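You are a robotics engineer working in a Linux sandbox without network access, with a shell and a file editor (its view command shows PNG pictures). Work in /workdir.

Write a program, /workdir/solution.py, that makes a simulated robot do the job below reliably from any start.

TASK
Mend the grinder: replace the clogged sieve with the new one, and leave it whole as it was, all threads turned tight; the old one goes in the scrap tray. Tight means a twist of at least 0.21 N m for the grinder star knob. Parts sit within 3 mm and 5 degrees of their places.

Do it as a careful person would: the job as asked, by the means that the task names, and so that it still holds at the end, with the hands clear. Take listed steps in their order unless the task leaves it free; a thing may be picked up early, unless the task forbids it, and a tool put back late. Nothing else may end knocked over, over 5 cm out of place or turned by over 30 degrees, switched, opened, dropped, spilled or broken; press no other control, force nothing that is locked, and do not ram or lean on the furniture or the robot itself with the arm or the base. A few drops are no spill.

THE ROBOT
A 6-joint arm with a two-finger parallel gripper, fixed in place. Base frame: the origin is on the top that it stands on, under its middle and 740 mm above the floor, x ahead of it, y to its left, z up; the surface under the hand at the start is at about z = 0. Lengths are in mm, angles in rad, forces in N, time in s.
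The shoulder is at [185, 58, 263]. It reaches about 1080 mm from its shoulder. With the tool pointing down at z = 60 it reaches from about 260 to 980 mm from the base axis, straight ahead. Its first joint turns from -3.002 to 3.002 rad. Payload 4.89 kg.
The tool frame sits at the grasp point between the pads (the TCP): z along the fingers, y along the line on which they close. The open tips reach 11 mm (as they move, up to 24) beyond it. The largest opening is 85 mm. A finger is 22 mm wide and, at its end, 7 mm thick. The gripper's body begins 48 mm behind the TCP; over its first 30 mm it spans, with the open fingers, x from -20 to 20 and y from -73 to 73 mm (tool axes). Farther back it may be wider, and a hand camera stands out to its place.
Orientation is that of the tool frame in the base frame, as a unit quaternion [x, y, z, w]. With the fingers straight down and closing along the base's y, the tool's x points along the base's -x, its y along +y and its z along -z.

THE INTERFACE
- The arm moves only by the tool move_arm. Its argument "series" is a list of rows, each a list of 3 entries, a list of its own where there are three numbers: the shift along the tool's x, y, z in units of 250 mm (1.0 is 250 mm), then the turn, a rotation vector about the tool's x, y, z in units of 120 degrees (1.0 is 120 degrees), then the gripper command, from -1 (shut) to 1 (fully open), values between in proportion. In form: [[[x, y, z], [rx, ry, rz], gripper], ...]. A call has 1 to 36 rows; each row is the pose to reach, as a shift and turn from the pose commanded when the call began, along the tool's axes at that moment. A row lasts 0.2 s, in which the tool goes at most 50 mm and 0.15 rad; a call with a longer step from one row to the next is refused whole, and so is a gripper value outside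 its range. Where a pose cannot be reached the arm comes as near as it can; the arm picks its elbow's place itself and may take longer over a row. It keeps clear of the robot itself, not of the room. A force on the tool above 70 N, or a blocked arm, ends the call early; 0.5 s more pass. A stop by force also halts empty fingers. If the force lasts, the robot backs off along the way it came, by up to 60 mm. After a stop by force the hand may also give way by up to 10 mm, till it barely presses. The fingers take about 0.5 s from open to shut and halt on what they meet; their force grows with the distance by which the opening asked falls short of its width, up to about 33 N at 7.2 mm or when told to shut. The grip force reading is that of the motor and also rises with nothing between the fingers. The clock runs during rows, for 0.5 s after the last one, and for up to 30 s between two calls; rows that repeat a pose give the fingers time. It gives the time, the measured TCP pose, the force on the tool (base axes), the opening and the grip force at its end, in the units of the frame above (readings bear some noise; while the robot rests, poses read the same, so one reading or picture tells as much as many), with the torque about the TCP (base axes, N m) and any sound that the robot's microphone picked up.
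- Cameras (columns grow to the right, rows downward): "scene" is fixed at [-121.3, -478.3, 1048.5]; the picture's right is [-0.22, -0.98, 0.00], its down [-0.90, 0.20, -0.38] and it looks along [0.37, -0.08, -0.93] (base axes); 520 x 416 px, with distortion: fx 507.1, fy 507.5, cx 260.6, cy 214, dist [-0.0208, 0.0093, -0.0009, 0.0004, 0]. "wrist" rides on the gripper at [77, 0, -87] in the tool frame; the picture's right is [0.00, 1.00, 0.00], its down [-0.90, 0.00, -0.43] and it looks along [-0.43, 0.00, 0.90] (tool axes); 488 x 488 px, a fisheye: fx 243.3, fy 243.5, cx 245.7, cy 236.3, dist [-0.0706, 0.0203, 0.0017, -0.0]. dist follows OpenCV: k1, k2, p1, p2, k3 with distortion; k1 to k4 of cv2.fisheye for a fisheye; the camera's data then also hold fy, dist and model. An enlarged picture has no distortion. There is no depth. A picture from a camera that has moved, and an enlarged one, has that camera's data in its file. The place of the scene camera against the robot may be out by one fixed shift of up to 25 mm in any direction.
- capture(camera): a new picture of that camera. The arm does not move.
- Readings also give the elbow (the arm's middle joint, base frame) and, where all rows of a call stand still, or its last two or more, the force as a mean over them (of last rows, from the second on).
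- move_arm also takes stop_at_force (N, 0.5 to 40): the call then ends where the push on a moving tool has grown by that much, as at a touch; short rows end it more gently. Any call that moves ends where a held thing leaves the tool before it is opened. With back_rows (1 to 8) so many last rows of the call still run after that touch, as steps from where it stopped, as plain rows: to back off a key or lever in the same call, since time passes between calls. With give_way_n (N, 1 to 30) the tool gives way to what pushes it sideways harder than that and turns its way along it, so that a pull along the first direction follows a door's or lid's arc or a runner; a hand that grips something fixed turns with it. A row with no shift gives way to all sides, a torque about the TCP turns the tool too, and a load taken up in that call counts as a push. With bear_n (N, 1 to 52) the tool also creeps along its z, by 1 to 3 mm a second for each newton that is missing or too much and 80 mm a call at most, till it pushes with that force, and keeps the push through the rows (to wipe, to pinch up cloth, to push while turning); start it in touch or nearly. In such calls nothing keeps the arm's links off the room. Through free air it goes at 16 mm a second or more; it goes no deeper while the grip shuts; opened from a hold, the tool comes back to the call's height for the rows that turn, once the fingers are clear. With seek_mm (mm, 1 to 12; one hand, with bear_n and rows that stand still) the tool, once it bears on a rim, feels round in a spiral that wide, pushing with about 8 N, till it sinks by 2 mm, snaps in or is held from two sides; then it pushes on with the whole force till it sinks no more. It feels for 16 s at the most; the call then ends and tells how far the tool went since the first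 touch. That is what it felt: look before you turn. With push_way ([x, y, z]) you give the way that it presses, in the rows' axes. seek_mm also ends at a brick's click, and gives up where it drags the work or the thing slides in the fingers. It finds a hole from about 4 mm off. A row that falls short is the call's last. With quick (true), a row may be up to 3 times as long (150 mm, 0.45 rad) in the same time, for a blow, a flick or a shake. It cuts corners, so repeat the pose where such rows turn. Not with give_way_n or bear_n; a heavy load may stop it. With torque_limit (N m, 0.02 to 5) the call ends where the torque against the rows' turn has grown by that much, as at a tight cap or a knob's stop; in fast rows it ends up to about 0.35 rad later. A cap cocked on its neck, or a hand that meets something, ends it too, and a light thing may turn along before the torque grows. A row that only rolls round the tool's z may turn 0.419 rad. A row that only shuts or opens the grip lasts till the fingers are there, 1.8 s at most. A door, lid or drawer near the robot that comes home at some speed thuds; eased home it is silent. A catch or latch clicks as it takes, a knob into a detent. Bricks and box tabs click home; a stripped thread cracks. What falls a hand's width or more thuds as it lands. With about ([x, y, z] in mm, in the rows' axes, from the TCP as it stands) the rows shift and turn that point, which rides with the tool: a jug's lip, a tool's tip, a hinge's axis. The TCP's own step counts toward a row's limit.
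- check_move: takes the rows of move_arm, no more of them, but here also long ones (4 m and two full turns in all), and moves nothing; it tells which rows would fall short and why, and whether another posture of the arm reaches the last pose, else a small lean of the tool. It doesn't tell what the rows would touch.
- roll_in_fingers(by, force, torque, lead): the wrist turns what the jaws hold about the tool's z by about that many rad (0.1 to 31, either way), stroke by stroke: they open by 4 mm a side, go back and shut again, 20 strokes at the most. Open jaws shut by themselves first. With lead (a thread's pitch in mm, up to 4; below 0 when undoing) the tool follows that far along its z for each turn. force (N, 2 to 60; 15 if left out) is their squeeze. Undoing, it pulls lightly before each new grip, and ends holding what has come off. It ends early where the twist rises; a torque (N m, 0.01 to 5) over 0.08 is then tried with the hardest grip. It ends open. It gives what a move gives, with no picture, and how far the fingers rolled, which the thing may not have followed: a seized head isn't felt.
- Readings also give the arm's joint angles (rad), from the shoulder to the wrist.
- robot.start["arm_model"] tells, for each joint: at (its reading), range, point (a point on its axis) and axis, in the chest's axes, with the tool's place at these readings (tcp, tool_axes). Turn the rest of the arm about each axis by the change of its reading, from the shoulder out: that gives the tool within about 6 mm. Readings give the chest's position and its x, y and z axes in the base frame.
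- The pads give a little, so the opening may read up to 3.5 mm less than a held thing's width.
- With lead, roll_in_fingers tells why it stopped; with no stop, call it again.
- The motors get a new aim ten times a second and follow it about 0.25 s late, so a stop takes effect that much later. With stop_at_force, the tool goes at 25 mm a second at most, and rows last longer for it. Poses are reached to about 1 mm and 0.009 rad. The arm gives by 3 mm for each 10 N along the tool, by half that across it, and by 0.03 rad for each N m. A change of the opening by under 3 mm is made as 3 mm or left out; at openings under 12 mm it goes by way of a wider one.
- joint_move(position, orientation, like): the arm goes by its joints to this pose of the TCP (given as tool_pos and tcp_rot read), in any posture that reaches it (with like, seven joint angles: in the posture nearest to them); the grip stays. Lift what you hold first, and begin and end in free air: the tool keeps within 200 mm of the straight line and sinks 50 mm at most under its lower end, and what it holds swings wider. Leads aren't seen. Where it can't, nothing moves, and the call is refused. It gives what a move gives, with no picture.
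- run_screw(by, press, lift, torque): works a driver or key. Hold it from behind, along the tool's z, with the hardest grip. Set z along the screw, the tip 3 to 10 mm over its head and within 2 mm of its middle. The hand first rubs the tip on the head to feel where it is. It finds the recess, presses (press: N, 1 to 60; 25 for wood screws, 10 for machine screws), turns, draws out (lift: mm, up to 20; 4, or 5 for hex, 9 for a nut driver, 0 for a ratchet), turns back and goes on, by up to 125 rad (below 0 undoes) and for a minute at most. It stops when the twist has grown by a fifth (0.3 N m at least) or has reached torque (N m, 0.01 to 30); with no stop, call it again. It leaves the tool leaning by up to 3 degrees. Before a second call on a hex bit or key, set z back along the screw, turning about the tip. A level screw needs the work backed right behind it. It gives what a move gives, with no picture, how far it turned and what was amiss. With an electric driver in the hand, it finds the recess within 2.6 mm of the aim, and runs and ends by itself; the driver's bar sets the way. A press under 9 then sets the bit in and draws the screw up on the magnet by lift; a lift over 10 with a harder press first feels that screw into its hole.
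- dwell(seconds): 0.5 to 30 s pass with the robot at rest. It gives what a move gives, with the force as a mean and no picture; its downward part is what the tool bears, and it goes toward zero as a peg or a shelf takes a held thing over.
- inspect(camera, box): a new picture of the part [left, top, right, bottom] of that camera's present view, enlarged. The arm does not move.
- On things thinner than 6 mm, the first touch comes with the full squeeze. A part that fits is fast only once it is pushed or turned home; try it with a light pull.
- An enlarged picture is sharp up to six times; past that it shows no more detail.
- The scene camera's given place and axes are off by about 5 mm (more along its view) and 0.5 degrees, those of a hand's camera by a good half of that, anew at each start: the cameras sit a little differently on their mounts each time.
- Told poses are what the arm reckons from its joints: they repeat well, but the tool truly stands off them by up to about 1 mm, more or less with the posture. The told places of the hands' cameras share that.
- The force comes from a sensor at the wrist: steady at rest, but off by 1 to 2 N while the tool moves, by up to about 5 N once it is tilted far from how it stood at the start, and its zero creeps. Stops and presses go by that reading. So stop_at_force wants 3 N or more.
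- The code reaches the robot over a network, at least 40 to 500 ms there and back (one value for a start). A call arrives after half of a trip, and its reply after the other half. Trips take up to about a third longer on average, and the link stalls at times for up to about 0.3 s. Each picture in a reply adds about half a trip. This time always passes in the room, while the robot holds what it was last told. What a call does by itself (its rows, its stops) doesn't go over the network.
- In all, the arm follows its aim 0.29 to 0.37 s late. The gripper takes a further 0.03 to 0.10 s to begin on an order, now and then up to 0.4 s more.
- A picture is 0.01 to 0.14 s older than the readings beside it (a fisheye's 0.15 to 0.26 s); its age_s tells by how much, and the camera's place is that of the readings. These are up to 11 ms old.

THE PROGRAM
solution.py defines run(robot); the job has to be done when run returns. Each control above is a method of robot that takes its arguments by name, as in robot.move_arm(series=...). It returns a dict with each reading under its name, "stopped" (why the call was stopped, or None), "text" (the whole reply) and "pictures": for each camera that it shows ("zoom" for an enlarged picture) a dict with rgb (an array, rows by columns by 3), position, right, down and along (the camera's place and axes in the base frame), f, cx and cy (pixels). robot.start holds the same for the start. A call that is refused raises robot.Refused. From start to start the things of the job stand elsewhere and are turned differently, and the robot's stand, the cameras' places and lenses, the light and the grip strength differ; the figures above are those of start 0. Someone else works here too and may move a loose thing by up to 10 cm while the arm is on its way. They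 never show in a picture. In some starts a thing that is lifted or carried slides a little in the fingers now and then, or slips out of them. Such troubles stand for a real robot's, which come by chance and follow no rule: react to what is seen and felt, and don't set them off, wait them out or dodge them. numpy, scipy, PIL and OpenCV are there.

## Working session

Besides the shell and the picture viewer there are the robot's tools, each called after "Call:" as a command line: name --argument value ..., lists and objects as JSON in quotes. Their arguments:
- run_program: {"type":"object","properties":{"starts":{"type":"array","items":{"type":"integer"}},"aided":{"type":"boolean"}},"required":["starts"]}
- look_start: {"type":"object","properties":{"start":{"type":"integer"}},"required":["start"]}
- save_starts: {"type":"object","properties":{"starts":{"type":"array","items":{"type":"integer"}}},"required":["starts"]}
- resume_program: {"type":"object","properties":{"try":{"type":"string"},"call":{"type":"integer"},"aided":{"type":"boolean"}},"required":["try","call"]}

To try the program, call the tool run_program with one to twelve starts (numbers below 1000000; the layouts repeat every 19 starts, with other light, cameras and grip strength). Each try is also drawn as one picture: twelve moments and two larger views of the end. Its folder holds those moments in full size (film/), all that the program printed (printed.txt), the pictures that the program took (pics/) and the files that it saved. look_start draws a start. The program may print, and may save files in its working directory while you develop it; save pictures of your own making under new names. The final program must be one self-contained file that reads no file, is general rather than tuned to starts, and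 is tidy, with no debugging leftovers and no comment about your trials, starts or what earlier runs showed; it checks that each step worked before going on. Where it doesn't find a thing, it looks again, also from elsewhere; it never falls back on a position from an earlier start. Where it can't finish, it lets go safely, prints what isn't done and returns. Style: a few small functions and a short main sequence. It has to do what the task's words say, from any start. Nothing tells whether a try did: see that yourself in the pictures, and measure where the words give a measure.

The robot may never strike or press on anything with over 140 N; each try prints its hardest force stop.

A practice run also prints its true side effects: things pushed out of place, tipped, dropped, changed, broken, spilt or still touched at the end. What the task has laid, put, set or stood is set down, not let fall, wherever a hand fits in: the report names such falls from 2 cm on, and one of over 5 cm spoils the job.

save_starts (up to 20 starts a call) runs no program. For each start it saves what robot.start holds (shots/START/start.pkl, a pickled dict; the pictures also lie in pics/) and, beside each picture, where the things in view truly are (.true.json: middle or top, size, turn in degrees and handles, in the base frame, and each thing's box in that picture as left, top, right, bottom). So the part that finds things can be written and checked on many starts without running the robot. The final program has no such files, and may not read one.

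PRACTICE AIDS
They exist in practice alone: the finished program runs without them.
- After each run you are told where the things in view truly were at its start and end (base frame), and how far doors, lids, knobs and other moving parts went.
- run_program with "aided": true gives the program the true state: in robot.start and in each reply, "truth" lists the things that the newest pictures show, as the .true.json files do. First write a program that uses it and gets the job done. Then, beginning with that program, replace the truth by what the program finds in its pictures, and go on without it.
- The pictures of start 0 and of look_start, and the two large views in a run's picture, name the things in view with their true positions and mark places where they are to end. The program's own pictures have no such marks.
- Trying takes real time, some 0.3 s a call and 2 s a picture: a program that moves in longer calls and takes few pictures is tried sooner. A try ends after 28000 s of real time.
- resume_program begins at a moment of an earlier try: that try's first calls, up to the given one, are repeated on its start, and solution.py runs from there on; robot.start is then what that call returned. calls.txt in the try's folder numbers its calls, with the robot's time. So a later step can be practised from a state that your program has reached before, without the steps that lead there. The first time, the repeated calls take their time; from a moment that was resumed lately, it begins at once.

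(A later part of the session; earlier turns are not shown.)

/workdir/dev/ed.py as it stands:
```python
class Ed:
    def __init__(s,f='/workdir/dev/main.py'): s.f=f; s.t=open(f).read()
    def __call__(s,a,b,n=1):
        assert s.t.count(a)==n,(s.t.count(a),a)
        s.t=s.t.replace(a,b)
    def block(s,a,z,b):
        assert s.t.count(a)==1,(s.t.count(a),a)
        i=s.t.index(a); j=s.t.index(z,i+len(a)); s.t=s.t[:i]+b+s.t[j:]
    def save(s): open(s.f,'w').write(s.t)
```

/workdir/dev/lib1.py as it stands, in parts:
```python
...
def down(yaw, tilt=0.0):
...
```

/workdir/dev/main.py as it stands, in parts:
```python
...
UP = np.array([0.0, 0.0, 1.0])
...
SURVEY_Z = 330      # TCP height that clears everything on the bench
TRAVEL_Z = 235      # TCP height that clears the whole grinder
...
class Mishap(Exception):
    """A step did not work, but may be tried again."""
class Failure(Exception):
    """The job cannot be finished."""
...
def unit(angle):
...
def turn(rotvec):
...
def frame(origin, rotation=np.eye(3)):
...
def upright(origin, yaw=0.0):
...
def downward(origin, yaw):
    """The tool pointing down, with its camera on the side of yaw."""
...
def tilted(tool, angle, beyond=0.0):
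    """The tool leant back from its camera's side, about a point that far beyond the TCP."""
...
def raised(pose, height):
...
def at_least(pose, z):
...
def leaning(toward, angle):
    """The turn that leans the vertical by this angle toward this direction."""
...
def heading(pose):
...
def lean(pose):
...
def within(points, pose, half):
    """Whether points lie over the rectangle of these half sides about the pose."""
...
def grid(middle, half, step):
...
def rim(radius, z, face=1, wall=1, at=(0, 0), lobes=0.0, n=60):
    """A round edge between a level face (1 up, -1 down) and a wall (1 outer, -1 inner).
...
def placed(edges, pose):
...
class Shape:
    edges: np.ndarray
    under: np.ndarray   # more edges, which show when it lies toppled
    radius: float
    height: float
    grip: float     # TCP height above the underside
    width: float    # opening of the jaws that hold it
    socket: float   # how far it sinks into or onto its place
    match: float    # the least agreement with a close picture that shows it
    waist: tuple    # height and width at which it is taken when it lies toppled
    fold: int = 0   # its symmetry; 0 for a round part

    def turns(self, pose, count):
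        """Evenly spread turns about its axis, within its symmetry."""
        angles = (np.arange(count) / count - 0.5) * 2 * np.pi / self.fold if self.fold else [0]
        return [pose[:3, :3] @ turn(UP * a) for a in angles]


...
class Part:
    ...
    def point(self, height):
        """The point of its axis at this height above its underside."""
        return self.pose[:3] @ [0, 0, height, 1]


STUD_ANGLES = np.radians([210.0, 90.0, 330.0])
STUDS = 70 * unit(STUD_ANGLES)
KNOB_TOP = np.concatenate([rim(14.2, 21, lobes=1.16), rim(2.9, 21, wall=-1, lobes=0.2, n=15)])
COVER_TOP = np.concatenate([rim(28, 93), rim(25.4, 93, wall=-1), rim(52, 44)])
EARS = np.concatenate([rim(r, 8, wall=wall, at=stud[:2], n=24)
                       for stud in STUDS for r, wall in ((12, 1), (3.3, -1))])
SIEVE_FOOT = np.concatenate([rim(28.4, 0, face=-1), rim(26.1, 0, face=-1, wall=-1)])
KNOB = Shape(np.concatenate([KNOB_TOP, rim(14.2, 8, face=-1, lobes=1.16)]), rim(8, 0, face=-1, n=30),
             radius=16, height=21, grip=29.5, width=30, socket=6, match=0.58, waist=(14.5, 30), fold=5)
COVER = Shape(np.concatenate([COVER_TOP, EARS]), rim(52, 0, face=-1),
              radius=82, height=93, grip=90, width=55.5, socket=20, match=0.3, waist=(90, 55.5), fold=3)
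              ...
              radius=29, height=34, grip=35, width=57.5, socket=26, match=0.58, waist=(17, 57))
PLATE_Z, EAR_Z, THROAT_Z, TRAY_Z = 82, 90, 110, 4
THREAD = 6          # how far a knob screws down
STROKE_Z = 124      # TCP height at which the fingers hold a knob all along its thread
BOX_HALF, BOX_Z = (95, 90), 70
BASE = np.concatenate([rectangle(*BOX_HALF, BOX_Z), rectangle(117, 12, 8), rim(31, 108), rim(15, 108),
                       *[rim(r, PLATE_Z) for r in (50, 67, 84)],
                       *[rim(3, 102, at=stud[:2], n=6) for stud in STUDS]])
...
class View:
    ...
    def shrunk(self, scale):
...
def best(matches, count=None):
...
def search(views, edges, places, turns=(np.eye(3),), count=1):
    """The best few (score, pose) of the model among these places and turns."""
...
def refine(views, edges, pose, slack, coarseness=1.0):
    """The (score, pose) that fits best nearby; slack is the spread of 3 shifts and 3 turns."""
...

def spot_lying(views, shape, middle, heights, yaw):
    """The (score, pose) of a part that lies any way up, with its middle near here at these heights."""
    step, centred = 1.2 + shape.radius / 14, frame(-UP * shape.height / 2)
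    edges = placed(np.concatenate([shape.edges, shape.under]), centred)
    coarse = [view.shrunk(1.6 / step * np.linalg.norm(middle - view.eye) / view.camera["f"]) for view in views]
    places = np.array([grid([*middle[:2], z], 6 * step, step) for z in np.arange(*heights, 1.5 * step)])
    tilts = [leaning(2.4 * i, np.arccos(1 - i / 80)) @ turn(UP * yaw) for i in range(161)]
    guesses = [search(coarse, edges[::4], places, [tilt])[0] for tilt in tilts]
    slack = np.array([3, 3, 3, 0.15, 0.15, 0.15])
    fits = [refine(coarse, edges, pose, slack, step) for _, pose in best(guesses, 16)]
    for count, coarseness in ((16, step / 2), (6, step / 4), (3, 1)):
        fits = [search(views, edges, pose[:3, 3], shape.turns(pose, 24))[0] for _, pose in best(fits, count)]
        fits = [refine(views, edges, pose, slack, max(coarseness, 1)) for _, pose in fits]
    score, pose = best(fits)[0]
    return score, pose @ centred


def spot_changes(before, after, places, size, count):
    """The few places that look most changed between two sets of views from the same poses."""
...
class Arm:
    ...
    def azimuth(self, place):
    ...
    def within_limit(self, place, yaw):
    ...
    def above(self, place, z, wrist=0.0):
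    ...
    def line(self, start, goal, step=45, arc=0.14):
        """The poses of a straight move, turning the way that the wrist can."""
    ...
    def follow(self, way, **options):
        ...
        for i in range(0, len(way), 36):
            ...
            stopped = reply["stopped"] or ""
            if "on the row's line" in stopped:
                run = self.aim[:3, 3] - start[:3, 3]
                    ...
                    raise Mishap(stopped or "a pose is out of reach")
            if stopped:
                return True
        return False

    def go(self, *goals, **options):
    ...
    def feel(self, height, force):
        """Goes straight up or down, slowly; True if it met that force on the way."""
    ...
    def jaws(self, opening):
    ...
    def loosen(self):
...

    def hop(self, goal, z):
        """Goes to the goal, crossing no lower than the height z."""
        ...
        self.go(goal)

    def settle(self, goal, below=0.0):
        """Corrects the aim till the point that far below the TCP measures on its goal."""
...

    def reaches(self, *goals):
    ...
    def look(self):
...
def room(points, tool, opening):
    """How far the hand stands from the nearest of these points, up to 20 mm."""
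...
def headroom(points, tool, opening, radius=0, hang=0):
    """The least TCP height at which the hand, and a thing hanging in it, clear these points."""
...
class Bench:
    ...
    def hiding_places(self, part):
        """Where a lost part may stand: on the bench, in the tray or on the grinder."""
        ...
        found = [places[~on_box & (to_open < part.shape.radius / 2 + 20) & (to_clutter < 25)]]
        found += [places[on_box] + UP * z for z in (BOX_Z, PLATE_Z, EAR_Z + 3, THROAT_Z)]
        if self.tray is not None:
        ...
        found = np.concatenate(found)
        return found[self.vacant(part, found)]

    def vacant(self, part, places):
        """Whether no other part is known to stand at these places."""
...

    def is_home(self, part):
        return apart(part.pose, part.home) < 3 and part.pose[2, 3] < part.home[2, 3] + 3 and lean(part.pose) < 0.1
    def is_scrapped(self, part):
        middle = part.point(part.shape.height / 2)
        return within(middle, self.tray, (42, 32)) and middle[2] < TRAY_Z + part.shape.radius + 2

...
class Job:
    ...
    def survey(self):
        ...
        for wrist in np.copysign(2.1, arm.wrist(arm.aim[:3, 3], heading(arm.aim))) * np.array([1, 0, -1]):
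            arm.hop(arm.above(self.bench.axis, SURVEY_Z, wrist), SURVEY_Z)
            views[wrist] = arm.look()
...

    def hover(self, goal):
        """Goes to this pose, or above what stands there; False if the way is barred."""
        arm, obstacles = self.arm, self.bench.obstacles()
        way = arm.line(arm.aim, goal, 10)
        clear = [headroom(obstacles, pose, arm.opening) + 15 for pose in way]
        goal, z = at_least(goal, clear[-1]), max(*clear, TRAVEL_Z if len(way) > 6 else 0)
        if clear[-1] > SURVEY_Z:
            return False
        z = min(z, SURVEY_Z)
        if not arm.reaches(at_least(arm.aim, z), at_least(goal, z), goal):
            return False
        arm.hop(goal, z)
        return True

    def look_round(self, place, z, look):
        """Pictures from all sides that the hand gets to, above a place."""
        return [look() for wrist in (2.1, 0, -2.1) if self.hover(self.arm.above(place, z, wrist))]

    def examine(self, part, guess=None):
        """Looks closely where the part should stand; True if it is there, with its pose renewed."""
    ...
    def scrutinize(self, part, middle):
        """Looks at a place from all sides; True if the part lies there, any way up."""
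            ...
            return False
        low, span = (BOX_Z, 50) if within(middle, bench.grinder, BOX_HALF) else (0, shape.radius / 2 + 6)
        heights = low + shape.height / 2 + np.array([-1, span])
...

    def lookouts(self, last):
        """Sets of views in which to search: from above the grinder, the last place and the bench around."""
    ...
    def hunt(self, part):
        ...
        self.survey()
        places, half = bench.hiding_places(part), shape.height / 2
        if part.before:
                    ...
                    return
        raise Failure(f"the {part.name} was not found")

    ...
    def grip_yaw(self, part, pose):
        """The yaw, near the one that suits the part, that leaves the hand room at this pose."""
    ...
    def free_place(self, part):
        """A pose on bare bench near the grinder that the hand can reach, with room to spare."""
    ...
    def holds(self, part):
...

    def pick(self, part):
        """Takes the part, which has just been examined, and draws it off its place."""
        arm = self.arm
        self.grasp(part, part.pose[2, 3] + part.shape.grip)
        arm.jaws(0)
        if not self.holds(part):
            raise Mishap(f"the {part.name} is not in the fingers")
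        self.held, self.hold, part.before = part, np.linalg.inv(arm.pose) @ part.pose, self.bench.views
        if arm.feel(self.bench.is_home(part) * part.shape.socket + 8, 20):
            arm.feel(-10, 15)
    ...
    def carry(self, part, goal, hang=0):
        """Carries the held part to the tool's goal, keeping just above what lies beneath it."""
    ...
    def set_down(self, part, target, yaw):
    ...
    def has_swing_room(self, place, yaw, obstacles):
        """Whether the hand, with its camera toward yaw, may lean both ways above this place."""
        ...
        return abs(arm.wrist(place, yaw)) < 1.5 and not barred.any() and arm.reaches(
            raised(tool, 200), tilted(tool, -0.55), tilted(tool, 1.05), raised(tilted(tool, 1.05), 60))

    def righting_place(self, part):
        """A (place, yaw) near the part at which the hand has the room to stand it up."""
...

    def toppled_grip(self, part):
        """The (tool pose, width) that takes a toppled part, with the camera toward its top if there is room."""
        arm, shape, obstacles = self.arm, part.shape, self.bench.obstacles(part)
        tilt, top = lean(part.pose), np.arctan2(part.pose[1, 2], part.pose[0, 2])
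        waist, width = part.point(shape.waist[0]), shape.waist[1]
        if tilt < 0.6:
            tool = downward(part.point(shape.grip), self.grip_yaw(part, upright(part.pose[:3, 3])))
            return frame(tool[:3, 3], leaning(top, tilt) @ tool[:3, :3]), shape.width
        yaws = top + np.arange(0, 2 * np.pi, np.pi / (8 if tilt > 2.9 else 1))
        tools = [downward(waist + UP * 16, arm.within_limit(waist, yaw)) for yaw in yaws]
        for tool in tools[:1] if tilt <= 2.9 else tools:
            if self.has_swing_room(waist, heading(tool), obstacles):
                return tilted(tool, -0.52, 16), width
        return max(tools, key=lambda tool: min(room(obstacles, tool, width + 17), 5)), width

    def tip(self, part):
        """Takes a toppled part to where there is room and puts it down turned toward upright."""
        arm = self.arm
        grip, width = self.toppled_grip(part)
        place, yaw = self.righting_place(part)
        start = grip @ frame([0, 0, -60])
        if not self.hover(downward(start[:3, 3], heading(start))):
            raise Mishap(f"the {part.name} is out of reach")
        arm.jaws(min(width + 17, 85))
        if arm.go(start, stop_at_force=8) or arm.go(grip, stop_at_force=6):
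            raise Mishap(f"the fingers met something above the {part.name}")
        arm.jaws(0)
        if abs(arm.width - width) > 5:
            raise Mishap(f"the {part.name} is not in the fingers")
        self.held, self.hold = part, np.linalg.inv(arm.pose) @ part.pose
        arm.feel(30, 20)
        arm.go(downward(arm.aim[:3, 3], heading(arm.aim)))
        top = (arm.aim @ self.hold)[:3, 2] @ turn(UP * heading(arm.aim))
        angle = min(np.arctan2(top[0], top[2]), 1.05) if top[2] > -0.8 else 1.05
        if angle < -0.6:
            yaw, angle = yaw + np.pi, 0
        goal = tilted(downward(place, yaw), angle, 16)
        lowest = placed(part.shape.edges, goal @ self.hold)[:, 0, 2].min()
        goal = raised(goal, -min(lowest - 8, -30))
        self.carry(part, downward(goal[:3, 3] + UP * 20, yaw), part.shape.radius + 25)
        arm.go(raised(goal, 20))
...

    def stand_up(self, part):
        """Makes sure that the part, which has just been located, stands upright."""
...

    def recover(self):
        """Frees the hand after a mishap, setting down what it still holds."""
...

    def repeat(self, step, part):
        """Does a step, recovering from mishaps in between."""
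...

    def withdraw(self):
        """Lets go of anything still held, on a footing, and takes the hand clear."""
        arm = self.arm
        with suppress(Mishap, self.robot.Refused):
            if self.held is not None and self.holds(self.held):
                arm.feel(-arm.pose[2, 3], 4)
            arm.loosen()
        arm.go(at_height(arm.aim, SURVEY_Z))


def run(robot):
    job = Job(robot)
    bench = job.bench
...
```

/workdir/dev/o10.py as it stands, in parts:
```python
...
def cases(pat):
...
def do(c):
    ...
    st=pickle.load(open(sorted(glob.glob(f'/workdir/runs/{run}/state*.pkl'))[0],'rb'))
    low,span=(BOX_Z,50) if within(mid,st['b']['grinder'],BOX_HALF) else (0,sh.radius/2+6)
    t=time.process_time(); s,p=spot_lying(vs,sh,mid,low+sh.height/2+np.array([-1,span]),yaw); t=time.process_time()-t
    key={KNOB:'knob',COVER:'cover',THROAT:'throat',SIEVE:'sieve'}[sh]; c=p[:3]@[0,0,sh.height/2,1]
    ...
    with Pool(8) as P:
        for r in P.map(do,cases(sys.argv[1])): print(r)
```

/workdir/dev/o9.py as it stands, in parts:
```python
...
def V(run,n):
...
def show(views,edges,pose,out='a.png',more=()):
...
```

```bash
cd /workdir/runs; grep -A50 "DROP star knob 3" 023_start11/log.txt | grep -v "truth\|= search\|= refine" | cut -c1-200 | tail -22; echo; grep -A70 "DROP star knob 3" 023_start10/log.txt | grep -v "truth\|= refine" | cut -c1-260 | sed -n 14,42p; grep -B12 -A8 "! tip" 023_start0/log.txt | cut -c1-260
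```

```text
 2508.1   > stand_up  star knob 3@<145.5 -698.9 6.4 y-99.6 l46.3>
 2508.1    > tip  star knob 3@<145.5 -698.9 6.4 y-99.6 l46.3>
 2508.1     > toppled_grip  star knob 3@<145.5 -698.9 6.4 y-99.6 l46.3>
 2508.1     = toppled_grip  -> [<155.7 -701.2 32.4 y-12.8 l0.0> 30]
 2508.1     > righting_place  star knob 3@<145.5 -698.9 6.4 y-99.6 l46.3>
 2508.1      #1075 check 7 rows: would fall short: row 6, 7 (row 6: joint 3 at its end (1 is at the shoulder); short by 1.0 mm and 0.105 rad; no clear posture reaches the last pose from here; i
 2508.1      #1076 check 7 rows: would fall short: row 6, 7 (row 6: joint 3 at its end (1 is at the shoulder); short by 1.0 mm and 0.262 rad; no clear posture reaches the last pose from here; i
 2508.1     = righting_place  -> [[32.0, -659.411, 0.0] 1.82]
 2527.3     #1082 move  p[155.7, -700.8, 108.7] F[0.7, 0.1, 0.5] T0.00 w47.2  
 2529.2     #1083 move {'stop_at_force': 8} p[155.9, -700.8, 92.2] F[0.4, 0.9, 0.3] T-0.01 w47.2  
 2532.3     #1084 move {'stop_at_force': 6} p[155.9, -700.9, 49.9] F[0.1, 0.2, 0.2] T-0.01 w47.2 stopped in row 2: the force on the tool changed by as much a 
 2532.3    ! tip Mishap: the fingers met something above the star knob 3
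 2532.3   ! stand_up Mishap: the fingers met something above the star knob 3
 2532.3  ! fit Mishap: the fingers met something above the star knob 3
 2532.3 ! fasten Mishap: the fingers met something above the star knob 3
 2532.3 > recover 
 2534.0  #1085 move  p[155.9, -701.0, 50.4] F[0.3, -0.4, 1.3] T0.01 w55.1  
 2537.2  #1086 move {'stop_at_force': 20} p[156.3, -700.6, 99.5] F[0.4, 1.3, 0.4] T-0.03 w55.1  
 2538.7  #1087 move  p[156.1, -700.3, 100.1] F[0.8, 0.9, 0.6] T-0.03 w85.3  
 2538.7 > fasten  star knob 3@<145.5 -698.9 6.4 y-99.6 l46.3>
 2538.7  > fit  star knob 3@<145.5 -698.9 6.4 y-99.6 l46.3>
 2538.7   > survey 

 1644.1    > hunt  star knob 3@<211.8 -661.5 0.0 y-54.4 l0.0>
 1644.1     > survey 
 1660.8     = spot_changes [v90 v89 v88] -> [[208.464, -695.471, 10.5] [181.464, -737.471, 10.5] [196.464, -830.471, 10.5] [196.464, -863.471, 10.5]] (0s)
 1660.8     > scrutinize  star knob 3@<211.8 -661.5 0.0 y-54.4 l0.0> [208.464, -695.471, 10.5]
 1685.8      = spot_lying [v98 v99 v100] -> [0.24 <215.7 -689.5 17.0 y0.2 l105.0>] (5s)
 1685.8     = scrutinize  -> False
 1685.8     > scrutinize  star knob 3@<211.8 -661.5 0.0 y-54.4 l0.0> [181.464, -737.471, 10.5]
 1715.7      = spot_lying [v101 v102 v103] -> [0.83 <177.0 -739.6 21.0 y-136.5 l0.1>] (6s)
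 1715.7     = scrutinize  -> True
 1715.7   > stand_up  star knob 3@<177.0 -739.6 21.0 y-136.5 l0.1>
 1715.7    > tip  star knob 3@<177.0 -739.6 21.0 y-136.5 l0.1>
 1715.7     > toppled_grip  star knob 3@<177.0 -739.6 21.0 y-136.5 l0.1>
 1715.7     = toppled_grip  -> [<177.0 -739.6 22.5 y-83.2 l0.0> 30]
 1715.7     > righting_place  star knob 3@<177.0 -739.6 21.0 y-136.5 l0.1>
 1715.7      #757 check 7 rows: would fall short: row 6, 7 (row 6: joint 3 at its end (1 is at the shoulder); short by 1.0 mm and 0.349 rad; no clear posture reaches the last pose from here)
 1715.7      #758 check 7 rows: would fall short: row 6, 7 (row 6: joint 3 at its end (1 is at the shoulder); short by 1.0 mm and 0.052 rad; no clear posture reaches the last pose from here; i
 1715.7     = righting_place  -> [[83.464, -690.471, 0.0] 2.36]
 1735.5     #765 move  p[176.1, -739.2, 82.6] F[-0.3, 1.0, -0.5] T0.02 w47.2  
 1736.7     #766 move {'stop_at_force': 8} p[176.2, -739.2, 82.6] F[-0.2, 1.0, -0.7] T0.01 w47.2  
 1740.0     #767 move {'stop_at_force': 6} p[176.3, -739.6, 23.0] F[-0.2, 0.9, -0.8] T0.02 w47.2  
 1741.4     #768 move  p[176.6, -739.8, 23.9] F[0.2, 1.4, 1.7] T0.01 w29.5  
 1743.5     #769 move {'stop_at_force': 20} p[176.6, -739.6, 52.2] F[-0.5, 0.6, -1.1] T0.00 w29.5  
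 1744.7     > carry  star knob 3@<177.0 -739.6 21.0 y-136.5 l0.1> <93.3 -700.3 52.9 y135.2 l0.0> 41
 1756.0     #773 move {'stop_at_force': 4} p[92.2, -699.7, 25.6] F[-4.9, 1.4, 1.7] T-0.29 w29.5 stopped in row 2: the force on the tool changed by as much a 
 1757.3     #774 move  p[92.2, -699.7, 25.6] F[-5.0, 1.6, -0.1] T-0.29 w37.5  
 1758.5    ! tip Mishap: a pose is out of reach
 1758.5   ! stand_up Mishap: a pose is out of reach
 1758.5  ! fit Mishap: a pose is out of reach
 1758.5 ! fasten Mishap: a pose is out of reach
 1165.5    > righting_place  feed throat@<482.6 -742.2 37.1 y-57.0 l7.7>
 1165.5     #498 check 9 rows: would fall short: row 8, 9 (row 8: joint 3 at its end (1 is at the shoulder); short by 2.0 mm and 0.663 rad; no clear posture reaches the last pose from here; i
 1165.5     #499 check 9 rows: would fall short: row 8, 9 (row 8: joint 3 at its end (1 is at the shoulder); short by 2.0 mm and 0.908 rad; no clear posture reaches the last pose from here)
 1165.5    = righting_place  -> [[473.971, -770.686, 0.0] 0.51]
 1187.3    #506 move  p[482.7, -742.6, 105.2] F[-0.1, -1.7, 0.0] T-0.02 w74.9  
 1188.5    #507 move {'stop_at_force': 8} p[482.7, -742.6, 105.2] F[-0.1, -1.6, -0.3] T-0.02 w74.9  
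 1192.0    #508 move {'stop_at_force': 6} p[482.8, -742.5, 45.2] F[-0.5, -1.0, -0.3] T0.00 w74.9  
 1193.4    #509 move  p[482.9, -742.5, 45.5] F[-0.3, -0.9, -0.3] T0.00 w57.3  
 1195.6    #510 move {'stop_at_force': 20} p[482.9, -742.3, 75.2] F[-0.4, -1.2, -0.1] T-0.03 w57.3  
 1196.9    > carry  feed throat@<482.6 -742.2 37.1 y-57.0 l7.7> <461.9 -777.5 63.1 y29.2 l0.0> 54
 1205.4    #514 move {'stop_at_force': 4} p[461.4, -776.5, 47.3] F[0.6, 0.8, 0.2] T-0.07 w57.3 stopped in row 1: the force on the tool changed by as much a 
 1207.1    #515 move  p[461.5, -776.5, 47.3] F[1.3, 0.6, -1.0] T-0.06 w65.5  
 1208.1   ! tip Mishap: a pose is out of reach
 1208.1  ! stand_up Mishap: a pose is out of reach
 1208.1 ! take_off Mishap: a pose is out of reach
 1208.1 > recover 
 1209.6  #517 move  p[448.8, -783.3, 55.8] F[0.7, 0.6, -1.2] T-0.10 w73.3  
 1212.6  #518 move {'stop_at_force': 20} p[448.8, -782.8, 105.9] F[0.5, 1.0, -1.5] T-0.15 w73.7  
 1214.0  #519 move  p[448.8, -782.7, 105.8] F[0.7, 0.9, -1.9] T-0.13 w85.0  
 1214.0 > take_off  feed throat@<467.6 -773.1 0.0 y39.5 l0.0>
 1214.0  > locate  feed throat@<467.6 -773.1 0.0 y39.5 l0.0>
```

```bash
cd /workdir/dev; cat > o12.py <<'E'
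from o9 import *
vs=[V('023_start2',n) for n in (60,61,62)]
print([t for t in vs[0].truth if 'cover' in t['name']])
E=np.concatenate([COVER.edges,COVER.under])
for mid in ([576.5,-44.5,46.5],[567,-80,46.5],[567,-90,46.5]):
    s,p=spot_lying(vs,COVER,np.array(mid),46.5+np.array([-1,47]),0); print(s,p[:3,3],np.degrees(lean(p)),p[:3]@[0,0,46.5,1])
show(vs,E,p)
E
python3 o12.py
```

```text
[{'name': 'grinder cover', 'centre': [567.0, -90.0, 44.0], 'size': [144.0, 134.0, 93.0], 'yaw': -58.0, 'tilt': 116, 'foot_top_z': [-46.0, 135.0]}]
0.26812065171645005 [573.53235144  47.07949931  77.79485657] 100.12826054211779 [574.18447653   1.30877455  69.61772459]
0.22771715438996035 [551.16302922 -44.42218541  64.88000419] 115.92395635049353 [580.98782227 -73.73895177  44.5512332 ]
0.2019501388597552 [606.67424305 -63.31473802  59.72402685] 116.61659618289615 [565.75875022 -70.67444025  38.89118669]
```

View /workdir/dev/a.png

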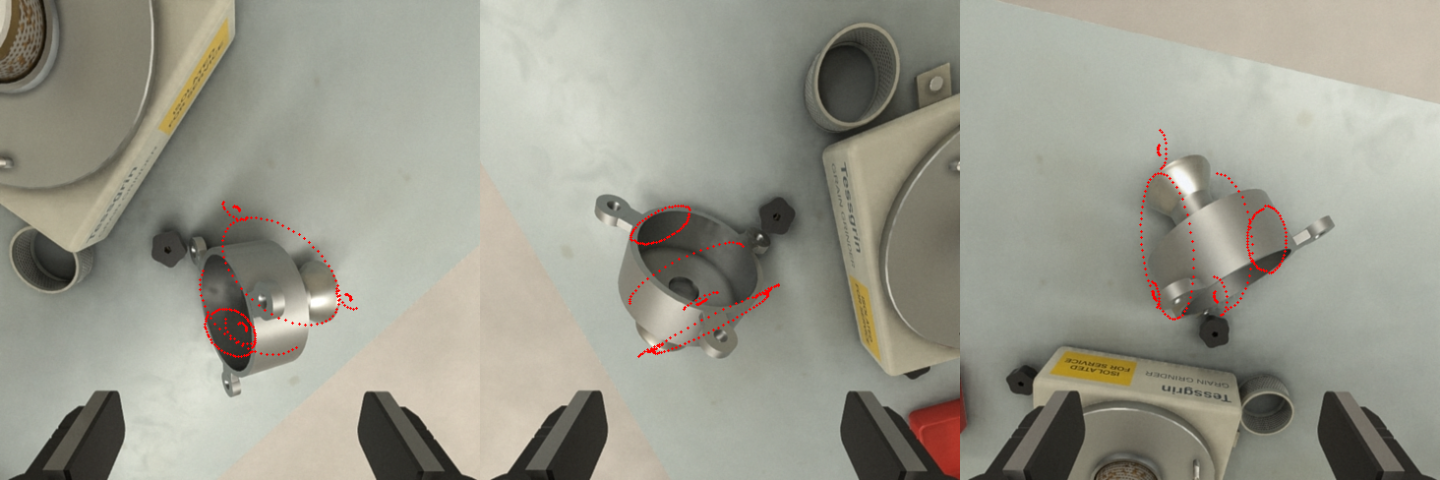

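```bash
cd /workdir/dev; cat > o12.py <<'E'
from o9 import *
vs=[V('023_start2',n) for n in (60,61,62)]
R=np.concatenate([COVER_TOP,rim(52,0,face=-1),rim(49,0,face=-1,wall=-1)])
EU=np.concatenate([rim(r,0,face=-1,wall=wall,at=stud[:2],n=24) for stud in STUDS for r,wall in ((12,1),(3.3,-1))])
cen=frame(-UP*46.5); Rc=placed(R,cen)
mid=np.array([576.5,-44.5,46.5])
for px in (1.6,2.5):
  for step in (7,5):
    t=time.time()
    coarse=[v.shrunk(px/step*np.linalg.norm(mid-v.eye)/v.camera['f']) for v in vs]
    tilts=[leaning(2.4*i,np.arccos(1-i/160)) for i in range(321)]
    G=[]
    for T in tilts:
        z=-(Rc[:,0]@T.T)[:,2].min()
        G.append(search(coarse,Rc[::4],grid([*mid[:2],z],56,step),[T])[0])
    print(px,step,time.time()-t)
    for s,p in best(G,4): print('  %.2f'%s,np.round(p[:3,3]),round(np.degrees(lean(p))),round(np.degrees(np.arctan2(p[1,2],p[0,2]))))
F=[]
for s,p in best(G,8):
    for c in (7,3,1): s,p=refine(coarse if c==7 else vs,Rc,p,np.array([3,3,3,.15,.15,.15]),c)
    F.append((s,p)); print('%.2f'%s,np.round(p[:3,3]),round(np.degrees(lean(p))))
s,p=best(F)[0]
show(vs,Rc,p)
E
python3 o12.py
```

```text
1.6 7 2.7912611961364746
  0.39 [590.  12.  48.] 110 -93
  0.38 [576. -80.  46.] 116 -53
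  0.38 [570. -72.  66.] 67 156
  0.37 [590.  12.  50.] 102 -101
1.6 5 5.0047221183776855
  0.42 [576. -80.  46.] 116 -53
  0.40 [576.  10.  50.] 102 -101
  0.38 [570.  10.  48.] 110 -93
  0.37 [576.  10.  50.] 105 -81
2.5 7 2.802234411239624
  0.41 [576. -80.  46.] 116 -53
  0.37 [576.  12.  50.] 102 -101
  0.37 [570.  12.  48.] 110 -93
  0.36 [598.  12.  50.] 105 -81
2.5 5 5.196743726730347
  0.42 [576. -80.  46.] 116 -53
  0.34 [590.   4.  48.] 110 -93
  0.34 [580.  10.  50.] 105 -81
  0.33 [566. -66.  69.] 58 -127
0.59 [578. -80.  46.] 116
0.33 [587.  10.  36.] 102
0.24 [581.  12.  44.] 104
0.21 [569. -68.  61.] 55
0.21 [570.  10.  55.] 97
0.22 [624.  10.  71.] 72
0.24 [588. -11.  45.] 121
0.18 [567. -59.  38.] 113
```

View /workdir/dev/a.png

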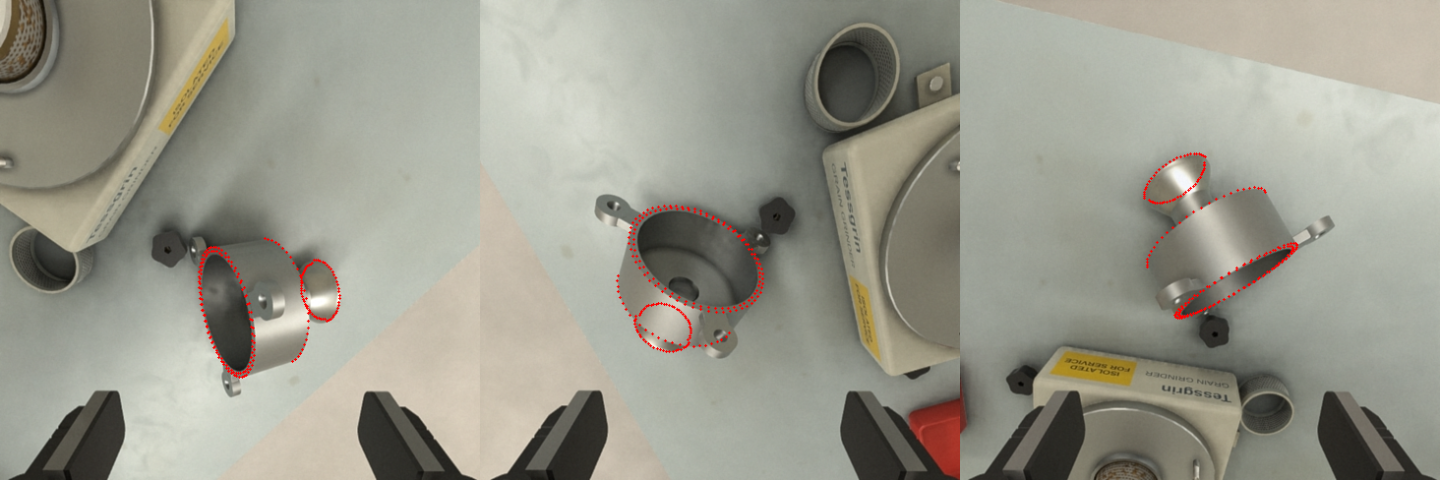

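```bash
cd /workdir/dev; python3 - <<'E'
from ed import Ed
e=Ed()
e("""    edges: np.ndarray
    under: np.ndarray   # more edges, which show when it lies toppled
""","""    edges: np.ndarray   # those that show when it stands
    body: np.ndarray    # those by which it is known any way up
""")
e.block("KNOB = Shape(","PLATE_Z, EAR_Z",'''KNOB_HEAD = np.concatenate([KNOB_TOP, rim(14.2, 8, face=-1, lobes=1.16)])
THROAT_TOP = np.concatenate([rim(29, 10), rim(29, 6, face=-1), rim(6.9, 28, wall=-1, n=40)])
SIEVE_TOP = np.concatenate([rim(28.4, 34), rim(26.1, 34, wall=-1)])
KNOB = Shape(KNOB_HEAD, np.concatenate([KNOB_HEAD, rim(8, 0, face=-1, n=30)]),
             radius=16, height=21, grip=29.5, width=30, socket=6, match=0.58, waist=(14.5, 30), fold=5)
COVER = Shape(np.concatenate([COVER_TOP, EARS]),
              np.concatenate([COVER_TOP, rim(52, 0, face=-1), rim(49, 0, face=-1, wall=-1)]),
              radius=82, height=93, grip=90, width=55.5, socket=20, match=0.3, waist=(90, 55.5), fold=3)
THROAT = Shape(THROAT_TOP, np.concatenate([THROAT_TOP, rim(25, 0, face=-1)]),
               radius=29, height=28, grip=36.5, width=21.5, socket=6, match=0.75, waist=(8, 58))
SIEVE = Shape(np.concatenate([SIEVE_TOP, SIEVE_FOOT[::3]]), np.concatenate([SIEVE_TOP, SIEVE_FOOT]),
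              radius=29, height=34, grip=35, width=57.5, socket=26, match=0.58, waist=(17, 57))
''')
e("BOX_HALF, BOX_Z = (95, 90), 70\n","BOX_HALF, BOX_Z = (95, 90), 70\nLEDGES = (BOX_Z, PLATE_Z, EAR_Z + THREAD / 2, THROAT_Z)     # where a fallen part may rest on the grinder\n")
e.block("def spot_lying(","    slack = np.array([3, 3, 3, 0.15",'''def spot_lying(views, shape, middle, floors):
    """The (score, pose) of a part that rests any way up near this place, on a floor at one of these heights."""
    step, centred = 1.2 + shape.radius / 14, frame(-UP * shape.height / 2)
    edges = placed(shape.body, centred)
    coarse = [view.shrunk(2 / step * np.linalg.norm(middle - view.eye) / view.camera["f"]) for view in views]
    places = np.array([grid([*middle[:2], z], 8 * step, step) for z in floors])
    tilts = [leaning(2.4 * i, np.arccos(1 - i / 125)) for i in range(251)]
    guesses = [search(coarse, edges[::4], places - UP * (edges[:, 0] @ tilt[2]).min(), [tilt])[0] for tilt in tilts]
''')
e('''        found += [places[on_box] + UP * z for z in (BOX_Z, PLATE_Z, EAR_Z + 3, THROAT_Z)]''','''        found += [places[on_box] + UP * z for z in LEDGES]''')
e("return found[self.vacant(part, found)]","return found[self.vacant(part, found + UP * part.shape.height / 2)]")
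e.block("    def vacant(self, part, places):","    def is_home(",'''    def vacant(self, part, middles):
        """Whether the part could have its middle here: at home, or where no other part is."""
        others = cKDTree([other.middle for other in self.parts if other is not part])
        home = part.home[:3, 3] + UP * part.shape.height / 2
        return (np.linalg.norm(middles - home, axis=-1) < 4) | (others.query(middles)[0] > 22)

    def floors(self, place):
        """The heights at which a thing may rest at this place."""
        return LEDGES if within(place, self.grinder, BOX_HALF) else (TRAY_Z / 2,)

''')
e('''        middle = part.point(part.shape.height / 2)
        return within(middle, self.tray, (42, 32)) and middle[2] < TRAY_Z + part.shape.radius + 2''','''        return within(part.middle, self.tray, (42, 32)) and part.middle[2] < TRAY_Z + part.shape.radius + 2''')
e('''        return self.pose[:3] @ [0, 0, height, 1]
''','''        return self.pose[:3] @ [0, 0, height, 1]

    @property
    def middle(self):
        return self.point(self.shape.height / 2)
''')
e.block("            if \"on the row's line\" in stopped:","            if stopped:\n                return True",'''            askew = np.linalg.norm((self.pose - self.aim)[:3, :3]) > 0.15
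            if "on the row's line" in stopped:
                run = self.aim[:3, 3] - start[:3, 3]
                rest = (self.pose - self.aim)[:3, 3] @ run / (run @ run + 1e-9)
                self.aim = self.pose if askew else frame(rest * run) @ self.aim
            elif stopped or askew or np.linalg.norm((self.pose - self.aim)[:3, 3]) > 12:
                self.aim = self.pose
                if "torque grew" not in stopped:
                    raise Mishap(stopped or "a pose is out of reach")
''')
e.block("    def hop(self, goal, z):","    def settle(",'''    def hop(self, goal, z, **options):
        """Goes to the goal, crossing no lower than the height z; True if a touch ended it."""
        self.go(at_least(self.aim, z))
        self.aim = frame(self.pose[:3, 3], self.aim[:3, :3])
        return self.go(at_least(goal, z), **options) or self.go(goal, **options)

    def rise(self, height):
        """Goes up slowly and brings the tool back to pointing down."""
        self.go(downward(self.aim[:3, 3] + UP * height, heading(self.aim)), stop_at_force=20)

''')
e("arm.hop(arm.above(self.bench.axis, SURVEY_Z, wrist), SURVEY_Z)","arm.hop(arm.above(self.bench.axis, SURVEY_Z, wrist), TRAVEL_Z)")
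e.block("    def hover(self, goal):","    def examine(",'''    def hover(self, goal):
        """Goes to this pose, or above what stands there, and slowly by tall things; False if barred."""
        arm, obstacles = self.arm, self.bench.obstacles()
        way = arm.line(arm.aim, goal, 10)
        clear = [headroom(obstacles, pose, arm.opening) + 15 for pose in way]
        goal = at_least(goal, clear[-1] if clear[-1] < SURVEY_Z else TRAVEL_Z)
        z = min(max(*clear, TRAVEL_Z if len(way) > 6 else 0), SURVEY_Z)
        if room(obstacles, goal, arm.opening) < -25 or not arm.reaches(at_least(arm.aim, z), at_least(goal, z), goal):
            return False
        return not arm.hop(goal, z, **({"stop_at_force": 8} if z == SURVEY_Z else {}))

    def look_round(self, place, z, look):
        """Pictures from all sides that the hand gets to, above a place or on the grinder's side of it."""
        inward = unit(np.arctan2(*(self.bench.axis - place)[1::-1]))
        return [look() for wrist in (2.1, 0, -2.1)
                if any(self.hover(self.arm.above(place + back * inward, z + back / 2, wrist)) for back in (0, 60, 120))]

''')
e.block("        low, span = (BOX_Z, 50)","    def lookouts(",'''        score, pose = spot_lying(views, shape, middle, bench.floors(middle))
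        if score < 0.6 * shape.match or not bench.vacant(part, pose[:3] @ [0, 0, shape.height / 2, 1]):
            return False
        if shape is SIEVE and pose[:3, 2] @ (UP - 0.3 * unit(self.arm.azimuth(middle))) < 0:
            pose = pose @ downward(UP * shape.height, 0)
        if lean(pose) < 0.1:
            return self.examine(part, upright(pose[:3, 3], heading(part.pose)))
        if score > 0.52:
            part.pose = pose
        return score > 0.52

''')
e.block("        places, half = bench.hiding_places(part), shape.height / 2","        raise Failure(f\"the {part.name} was not found\")",'''        places, half = bench.hiding_places(part), UP * shape.height / 2
        if part.before:
            leads = spot_changes(part.before, bench.views, places + half, shape.radius, 5)
            leads.sort(key=lambda middle: np.linalg.norm((middle - part.middle)[:2]))
            if any(self.scrutinize(part, middle) for middle in (*leads, part.middle)):
                return
        turns = shape.turns(upright(0, heading(part.pose)), 4 if shape is KNOB else 12)
        for views in filter(None, self.lookouts(part.pose[:3, 3])):
            leads = [pose for score, pose in search(views, shape.edges[::3], places, turns, 3) if score > 0.25]
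            if not part.before and any(self.examine(part, pose) and self.examine(part) for pose in leads):
                return
            if any(self.scrutinize(part, pose[:3, 3] + half) for pose in leads):
                return
''')
e("raised(tool, 200), tilted(tool, -0.55), tilted(tool, 1.05), raised(tilted(tool, 1.05), 60))",
  "raised(tool, 200), tilted(tool, -0.55), raised(tilted(tool, 1.05), 60),\n            tilted(tool, 1.05) @ frame([0, 0, -90]), tilted(tool, 1.05))")
e.block("    def toppled_grip(self, part):","    def stand_up(",'''    def toppled_grip(self, part):
        """The (tool pose, width) that takes a toppled part, square to its axis if there is room."""
        arm, shape, obstacles = self.arm, part.shape, self.bench.obstacles(part)
        tilt, top = lean(part.pose), np.arctan2(part.pose[1, 2], part.pose[0, 2])
        waist, width = part.point(shape.waist[0]), shape.waist[1]
        if tilt < 0.6:
            tool = downward(part.point(shape.grip), self.grip_yaw(part, upright(part.pose[:3, 3])))
            return frame(tool[:3, 3], leaning(top, tilt) @ tool[:3, :3]), shape.width
        tools = [downward(waist + UP * 16, arm.within_limit(waist, top + a)) for a in np.arange(16) * np.pi / 8]
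        for tool in tools if tilt > 2.9 else tools[:1]:
            if self.has_swing_room(waist, heading(tool), obstacles):
                return tilted(tool, -0.52, 16), width
        merits = [min(room(obstacles, tool, width + 14), 4) + 3 * (i % 8 == 0) for i, tool in enumerate(tools)]
        return tools[np.argmax(merits)], width

    def tip(self, part):
        """Takes a toppled part to where there is room and puts it down turned toward upright."""
        arm = self.arm
        grip, width = self.toppled_grip(part)
        place, yaw = self.righting_place(part)
        start = grip @ frame([0, 0, -60])
        if not self.hover(downward(start[:3, 3], heading(start))):
            raise Mishap(f"the {part.name} is out of reach")
        arm.jaws(width + 14)
        if arm.go(start, stop_at_force=8) or arm.go(grip, stop_at_force=6):
            raise Mishap(f"the fingers met something above the {part.name}")
        self.grip(part)
        if arm.width < 8:
            raise Mishap(f"the {part.name} is not in the fingers")
        arm.feel(30, 20)
        arm.rise(0)
        top = (arm.aim @ self.hold)[:3, 2] @ turn(UP * heading(arm.aim))
        angle = min(np.arctan2(top[0], top[2]), 1.05) if top[2] > -0.8 else 1.05
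        if angle < -0.6:
            yaw, angle = yaw + np.pi, 0
        goal = tilted(downward(place, yaw), angle, 16)
        goal = raised(goal, max(8 - placed(part.shape.edges, goal @ self.hold)[:, 0, 2].min(), 30))
        self.carry(part, downward(goal[:3, 3] + UP * 20, yaw), part.shape.radius + 25)
        arm.go(raised(goal, 20))
        arm.feel(-60, 4)
        self.let_go()
        arm.go(arm.aim @ frame([0, 0, -50]))
        arm.rise(60)

''')
e.block("    def recover(self):","    def repeat(",'''    def let_go(self):
        """Opens the fingers and notes about where their part has come down."""
        part, self.held = self.held, None
        if part is not None:
            pose = self.arm.pose @ self.hold
            middle = pose[:3] @ [0, 0, part.shape.height / 2, 1]
            part.pose = upright([*middle[:2], np.median(self.bench.floors(middle))], heading(pose))
        self.arm.loosen()

    def recover(self):
        """Frees the hand after a mishap, setting down what it still holds."""
        arm, part = self.arm, self.held
        if part is not None and self.holds(part) and self.hold[2, 2] < -0.95:
            arm.feel(part.shape.socket, 20)
            spot = self.free_place(part)
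            return self.set_down(part, spot, self.grip_yaw(part, spot))
        if part is not None and arm.width > 8:
            arm.feel(-arm.pose[2, 3], 4)
        self.let_go()
        arm.rise(np.clip(TRAVEL_Z - arm.pose[2, 3], 0, 50))
        arm.jaws(85)

''')
e('''    def pick(self, part):
''','''    def grip(self, part):
        self.arm.jaws(0)
        self.held, self.hold, part.before = part, np.linalg.inv(self.arm.pose) @ part.pose, self.bench.views

    def pick(self, part):
''')
e('''        arm.jaws(0)
        if not self.holds(part):
            raise Mishap(f"the {part.name} is not in the fingers")
        self.held, self.hold, part.before = part, np.linalg.inv(arm.pose) @ part.pose, self.bench.views
''','''        self.grip(part)
        if not self.holds(part):
            raise Mishap(f"the {part.name} is not in the fingers")
''')
e.block("    def withdraw(self):","def run(robot):",'''    def withdraw(self):
        """Lets go of anything still held, on a footing, and takes the hand clear."""
        arm = self.arm
        with suppress(Mishap, self.robot.Refused):
            if self.held is not None and arm.width > 8:
                arm.feel(-arm.pose[2, 3], 4)
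        with suppress(Mishap, self.robot.Refused):
            self.let_go()
            arm.rise(max(TRAVEL_Z + 40 - arm.pose[2, 3], 0))


''')
e.save()
e=Ed('/workdir/dev/o10.py')
e("""    low,span=(BOX_Z,50) if within(mid,st['b']['grinder'],BOX_HALF) else (0,sh.radius/2+6)
""","""    fl=LEDGES if within(mid,st['b']['grinder'],BOX_HALF) else (2,)
""")
e("spot_lying(vs,sh,mid,low+sh.height/2+np.array([-1,span]),yaw)","spot_lying(vs,sh,mid,fl)")
e("Pool(8)","Pool(2)")
e("for r in P.map(do,cases(sys.argv[1])): print(r)","for r in P.imap(do,[c for c in cases(sys.argv[1]) if float(c[3][1:5])>0.4 or 'cover' in c[1][0]][::int(sys.argv[2])]): print(r[9:],flush=True)")
e.save()
E
OMP_NUM_THREADS=1 timeout 570 python3 o10.py '023*' 1 | awk '{split($6,a," "); if ($7>0.36 || $5>0.4) print}'
```

```text
0 48 throat old 0.74 new 0.74 z119.7 l172 11s truth ([-44.4, 132.1, -91.8], 0)
0 54 throat old 0.72 new 0.71 z37.1 l173 5s truth ([-273.1, 281.8, -9.2], 0)
0 60 throat old 0.73 new 0.73 z37.5 l172 5s truth ([-278.2, 239.9, -9.6], 0)
0 66 throat old 0.72 new 0.72 z37.1 l173 5s truth ([-273.5, 264.9, -9.3], 0)
1 67 sieve old 0.70 new 0.70 z82.6 l0 10s truth ([-0.6, 0.7, -0.6], 0)
1 81 throat old 0.84 new 0.84 z0.5 l0 5s truth ([-0.3, 0.6, -0.5], 0)
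1 109 cover old 0.37 new 0.45 z90.1 l171 6s truth ([-532.3, -108.3, -738.2], 0)
10 101 knob old 0.83 new 0.83 z21.1 l180 4s truth ([-1.0, 0.6, 0.4], 180)
11 66 sieve old 0.89 new 0.89 z0.7 l0 5s truth ([1.1, -0.0, -0.7], 0)
11 82 throat old 0.84 new 0.84 z0.7 l0 4s truth ([0.7, -0.9, -0.7], 0)
11 98 cover old 0.72 new 0.61 z-0.4 l0 7s truth ([16.0, 1.1, -0.1], 0)
11 114 knob old 0.76 new 0.76 z0.5 l1 4s truth ([0.5, -0.9, 0.0], 0)
11 134 knob old 0.71 new 0.71 z0.6 l0 4s truth ([0.7, -0.6, -0.1], 0)
11 151 knob old 0.88 new 0.88 z6.4 l46 4s truth ([1.1, -0.4, -0.6], 46)
11 160 knob old 0.89 new 0.89 z6.2 l46 4s truth ([1.1, -0.6, -0.4], 46)
11 169 knob old 0.88 new 0.88 z5.9 l46 4s truth ([1.2, -0.4, -0.1], 46)
11 178 knob old 0.86 new 0.86 z6.1 l46 4s truth ([1.2, -0.5, -0.3], 46)
11 187 knob old 0.87 new 0.87 z6.2 l46 4s truth ([1.2, -0.4, -0.5], 46)
13 72 throat old 0.84 new 0.84 z0.8 l0 5s truth ([0.0, 0.2, -0.8], 0)
13 91 cover old 0.25 new 0.39 z89.8 l159 7s truth ([-774.4, 321.5, -740.3], 0)
13 97 cover old 0.34 new 0.43 z80.4 l174 7s truth ([-798.0, 318.3, -728.2], 0)
13 100 cover old 0.34 new 0.47 z81.2 l176 7s truth ([-796.2, 320.9, -728.8], 0)
14 69 sieve old 0.89 new 0.89 z0.3 l0 6s truth ([1.0, 0.5, -0.3], 0)
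14 85 throat old 0.82 new 0.82 z0.9 l0 5s truth ([0.8, 1.4, -0.9], 0)
14 101 cover old 0.75 new 0.63 z0.1 l0 7s truth ([10.6, 12.0, -0.6], 0)
14 117 knob old 0.70 new 0.70 z15.6 l90 4s truth ([1.1, 0.7, -0.6], 90)
14 126 knob old 0.70 new 0.70 z15.4 l90 4s truth ([1.1, 0.4, -0.4], 90)
14 135 knob old 0.71 new 0.71 z15.3 l90 4s truth ([0.9, 0.6, -0.3], 90)
14 144 knob old 0.71 new 0.71 z15.0 l90 4s truth ([1.0, 0.5, -0.0], 90)
14 153 knob old 0.68 new 0.68 z15.7 l90 4s truth ([0.9, 0.4, -0.7], 90)
15 58 sieve old 0.91 new 0.92 z0.3 l0 5s truth ([-0.4, -0.3, -0.3], 0)
15 69 sieve old 0.92 new 0.92 z0.2 l0 5s truth ([-1.3, -0.9, -0.2], 0)
15 88 sieve old 0.87 new 0.87 z0.7 l0 5s truth ([-1.3, -0.4, -0.7], 0)
15 104 throat old 0.56 new 0.56 z26.8 l142 5s truth ([-1.6, 0.2, 1.2], 137)
15 113 throat old 0.83 new 0.83 z0.5 l0 5s truth ([-0.9, -0.8, -0.5], 0)
15 135 cover old 0.34 new 0.47 z71.7 l171 6s truth ([-101.7, 854.6, -706.7], 116)
15 141 cover old 0.35 new 0.48 z82.7 l176 7s truth ([-106.6, 855.9, -717.3], 116)
15 144 cover old 0.35 new 0.49 z57.0 l169 7s truth ([-107.4, 857.1, -692.4], 116)
17 48 throat old 0.75 new 0.71 z119.0 l173 10s truth ([130.9, -40.1, -91.1], 0)
17 54 throat old 0.41 new 0.41 z29.3 l92 5s truth ([364.7, 145.3, -14.9], 0)
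17 57 throat old 0.54 new 0.56 z84.1 l20 11s truth ([132.2, -33.8, -83.3], 0)
17 60 throat old 0.80 new 0.80 z0.7 l0 5s truth ([0.3, -1.0, -0.7], 0)
2 33 knob old 0.83 new 0.83 z0.1 l0 4s truth ([0.1, -1.0, 0.4], 0)
2 48 knob old 0.77 new 0.77 z0.1 l0 4s truth ([0.7, -1.0, 0.4], 0)
2 60 cover old 0.22 new 0.44 z63.2 l117 7s truth ([-11.7, -12.3, 1.5], 116)
```

```bash
cd /workdir/dev; python3 - <<'E'
from ed import Ed
e=Ed()
e.block("    for count, coarseness in ((16, step / 2)","    score, pose = best(fits)[0]",'''    for count, fine in ((16, step / 2), (6, step / 4), (3, 1), (2, 1)):
        cube = np.array([grid(UP * z * fine, 2 * fine, fine) for z in range(-2, 3)])
        fits = [search(views, edges[::2], cube + pose[:3, 3], shape.turns(pose, 12 if shape is KNOB else 1))[0]
                for _, pose in best(fits, count)]
        fits = [refine(views, edges, pose, slack, max(fine, 1)) for _, pose in fits]
''')
e.block("    def vacant(self, part, middles):","    def floors(",'''    def vacant(self, part, middles):
        """Whether the part could have its middle here: on top of its home, or where no other part is."""
        others = cKDTree([other.middle for other in self.parts if other is not part])
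        x, y, z = (middles - part.home[:3, 3]).T
        homely = (np.hypot(x, y) < 25) & (z > part.shape.height / 2 - 4)
        return homely | (others.query(middles)[0] > max(22, 0.6 * part.shape.radius))

''')
e("angles = (np.arange(count) / count - 0.5) * 2","angles = (np.arange(count) - count // 2) / count * 2")
e.save()
e=Ed('/workdir/dev/o10.py')
e("if float(c[3][1:5])>0.4 or 'cover' in c[1][0]]","if eval(sys.argv[3])]")
e.save()
E
OMP_NUM_THREADS=1 timeout 570 python3 o10.py '023*' 1 "(c[0][9:],c[2][0]) in (('2',60),('15',104),('14',117),('14',101),('15',144),('13',100),('11',151),('17',57),('1',67))"; OMP_NUM_THREADS=1 python3 o10.py '021_start2' 1 1
```

```text
1 67 sieve old 0.70 new 0.68 z82.7 l0 12s truth ([-0.7, 0.6, -0.7], 0)
11 151 knob old 0.88 new 0.88 z6.4 l46 5s truth ([1.1, -0.4, -0.6], 46)
13 100 cover old 0.34 new 0.48 z78.9 l178 7s truth ([-798.3, 321.4, -726.4], 0)
14 101 cover old 0.75 new 0.64 z0.0 l0 7s truth ([10.7, 11.9, -0.5], 0)
14 117 knob old 0.70 new 0.70 z15.6 l90 6s truth ([1.1, 0.7, -0.6], 90)
15 104 throat old 0.56 new 0.56 z26.6 l142 6s truth ([-1.6, 0.2, 1.4], 137)
15 144 cover old 0.35 new 0.49 z54.4 l170 7s truth ([-107.4, 857.8, -689.6], 116)
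17 57 throat old 0.54 new 0.60 z74.8 l11 11s truth ([131.4, -41.0, -74.5], 0)
2 60 cover old 0.22 new 0.58 z66.3 l116 7s truth ([-10.6, -9.9, -1.8], 116)
2 47 cover old 0.34 new 0.51 z82.1 l0 15s truth ([1.1, 14.2, -0.6], 0)
```

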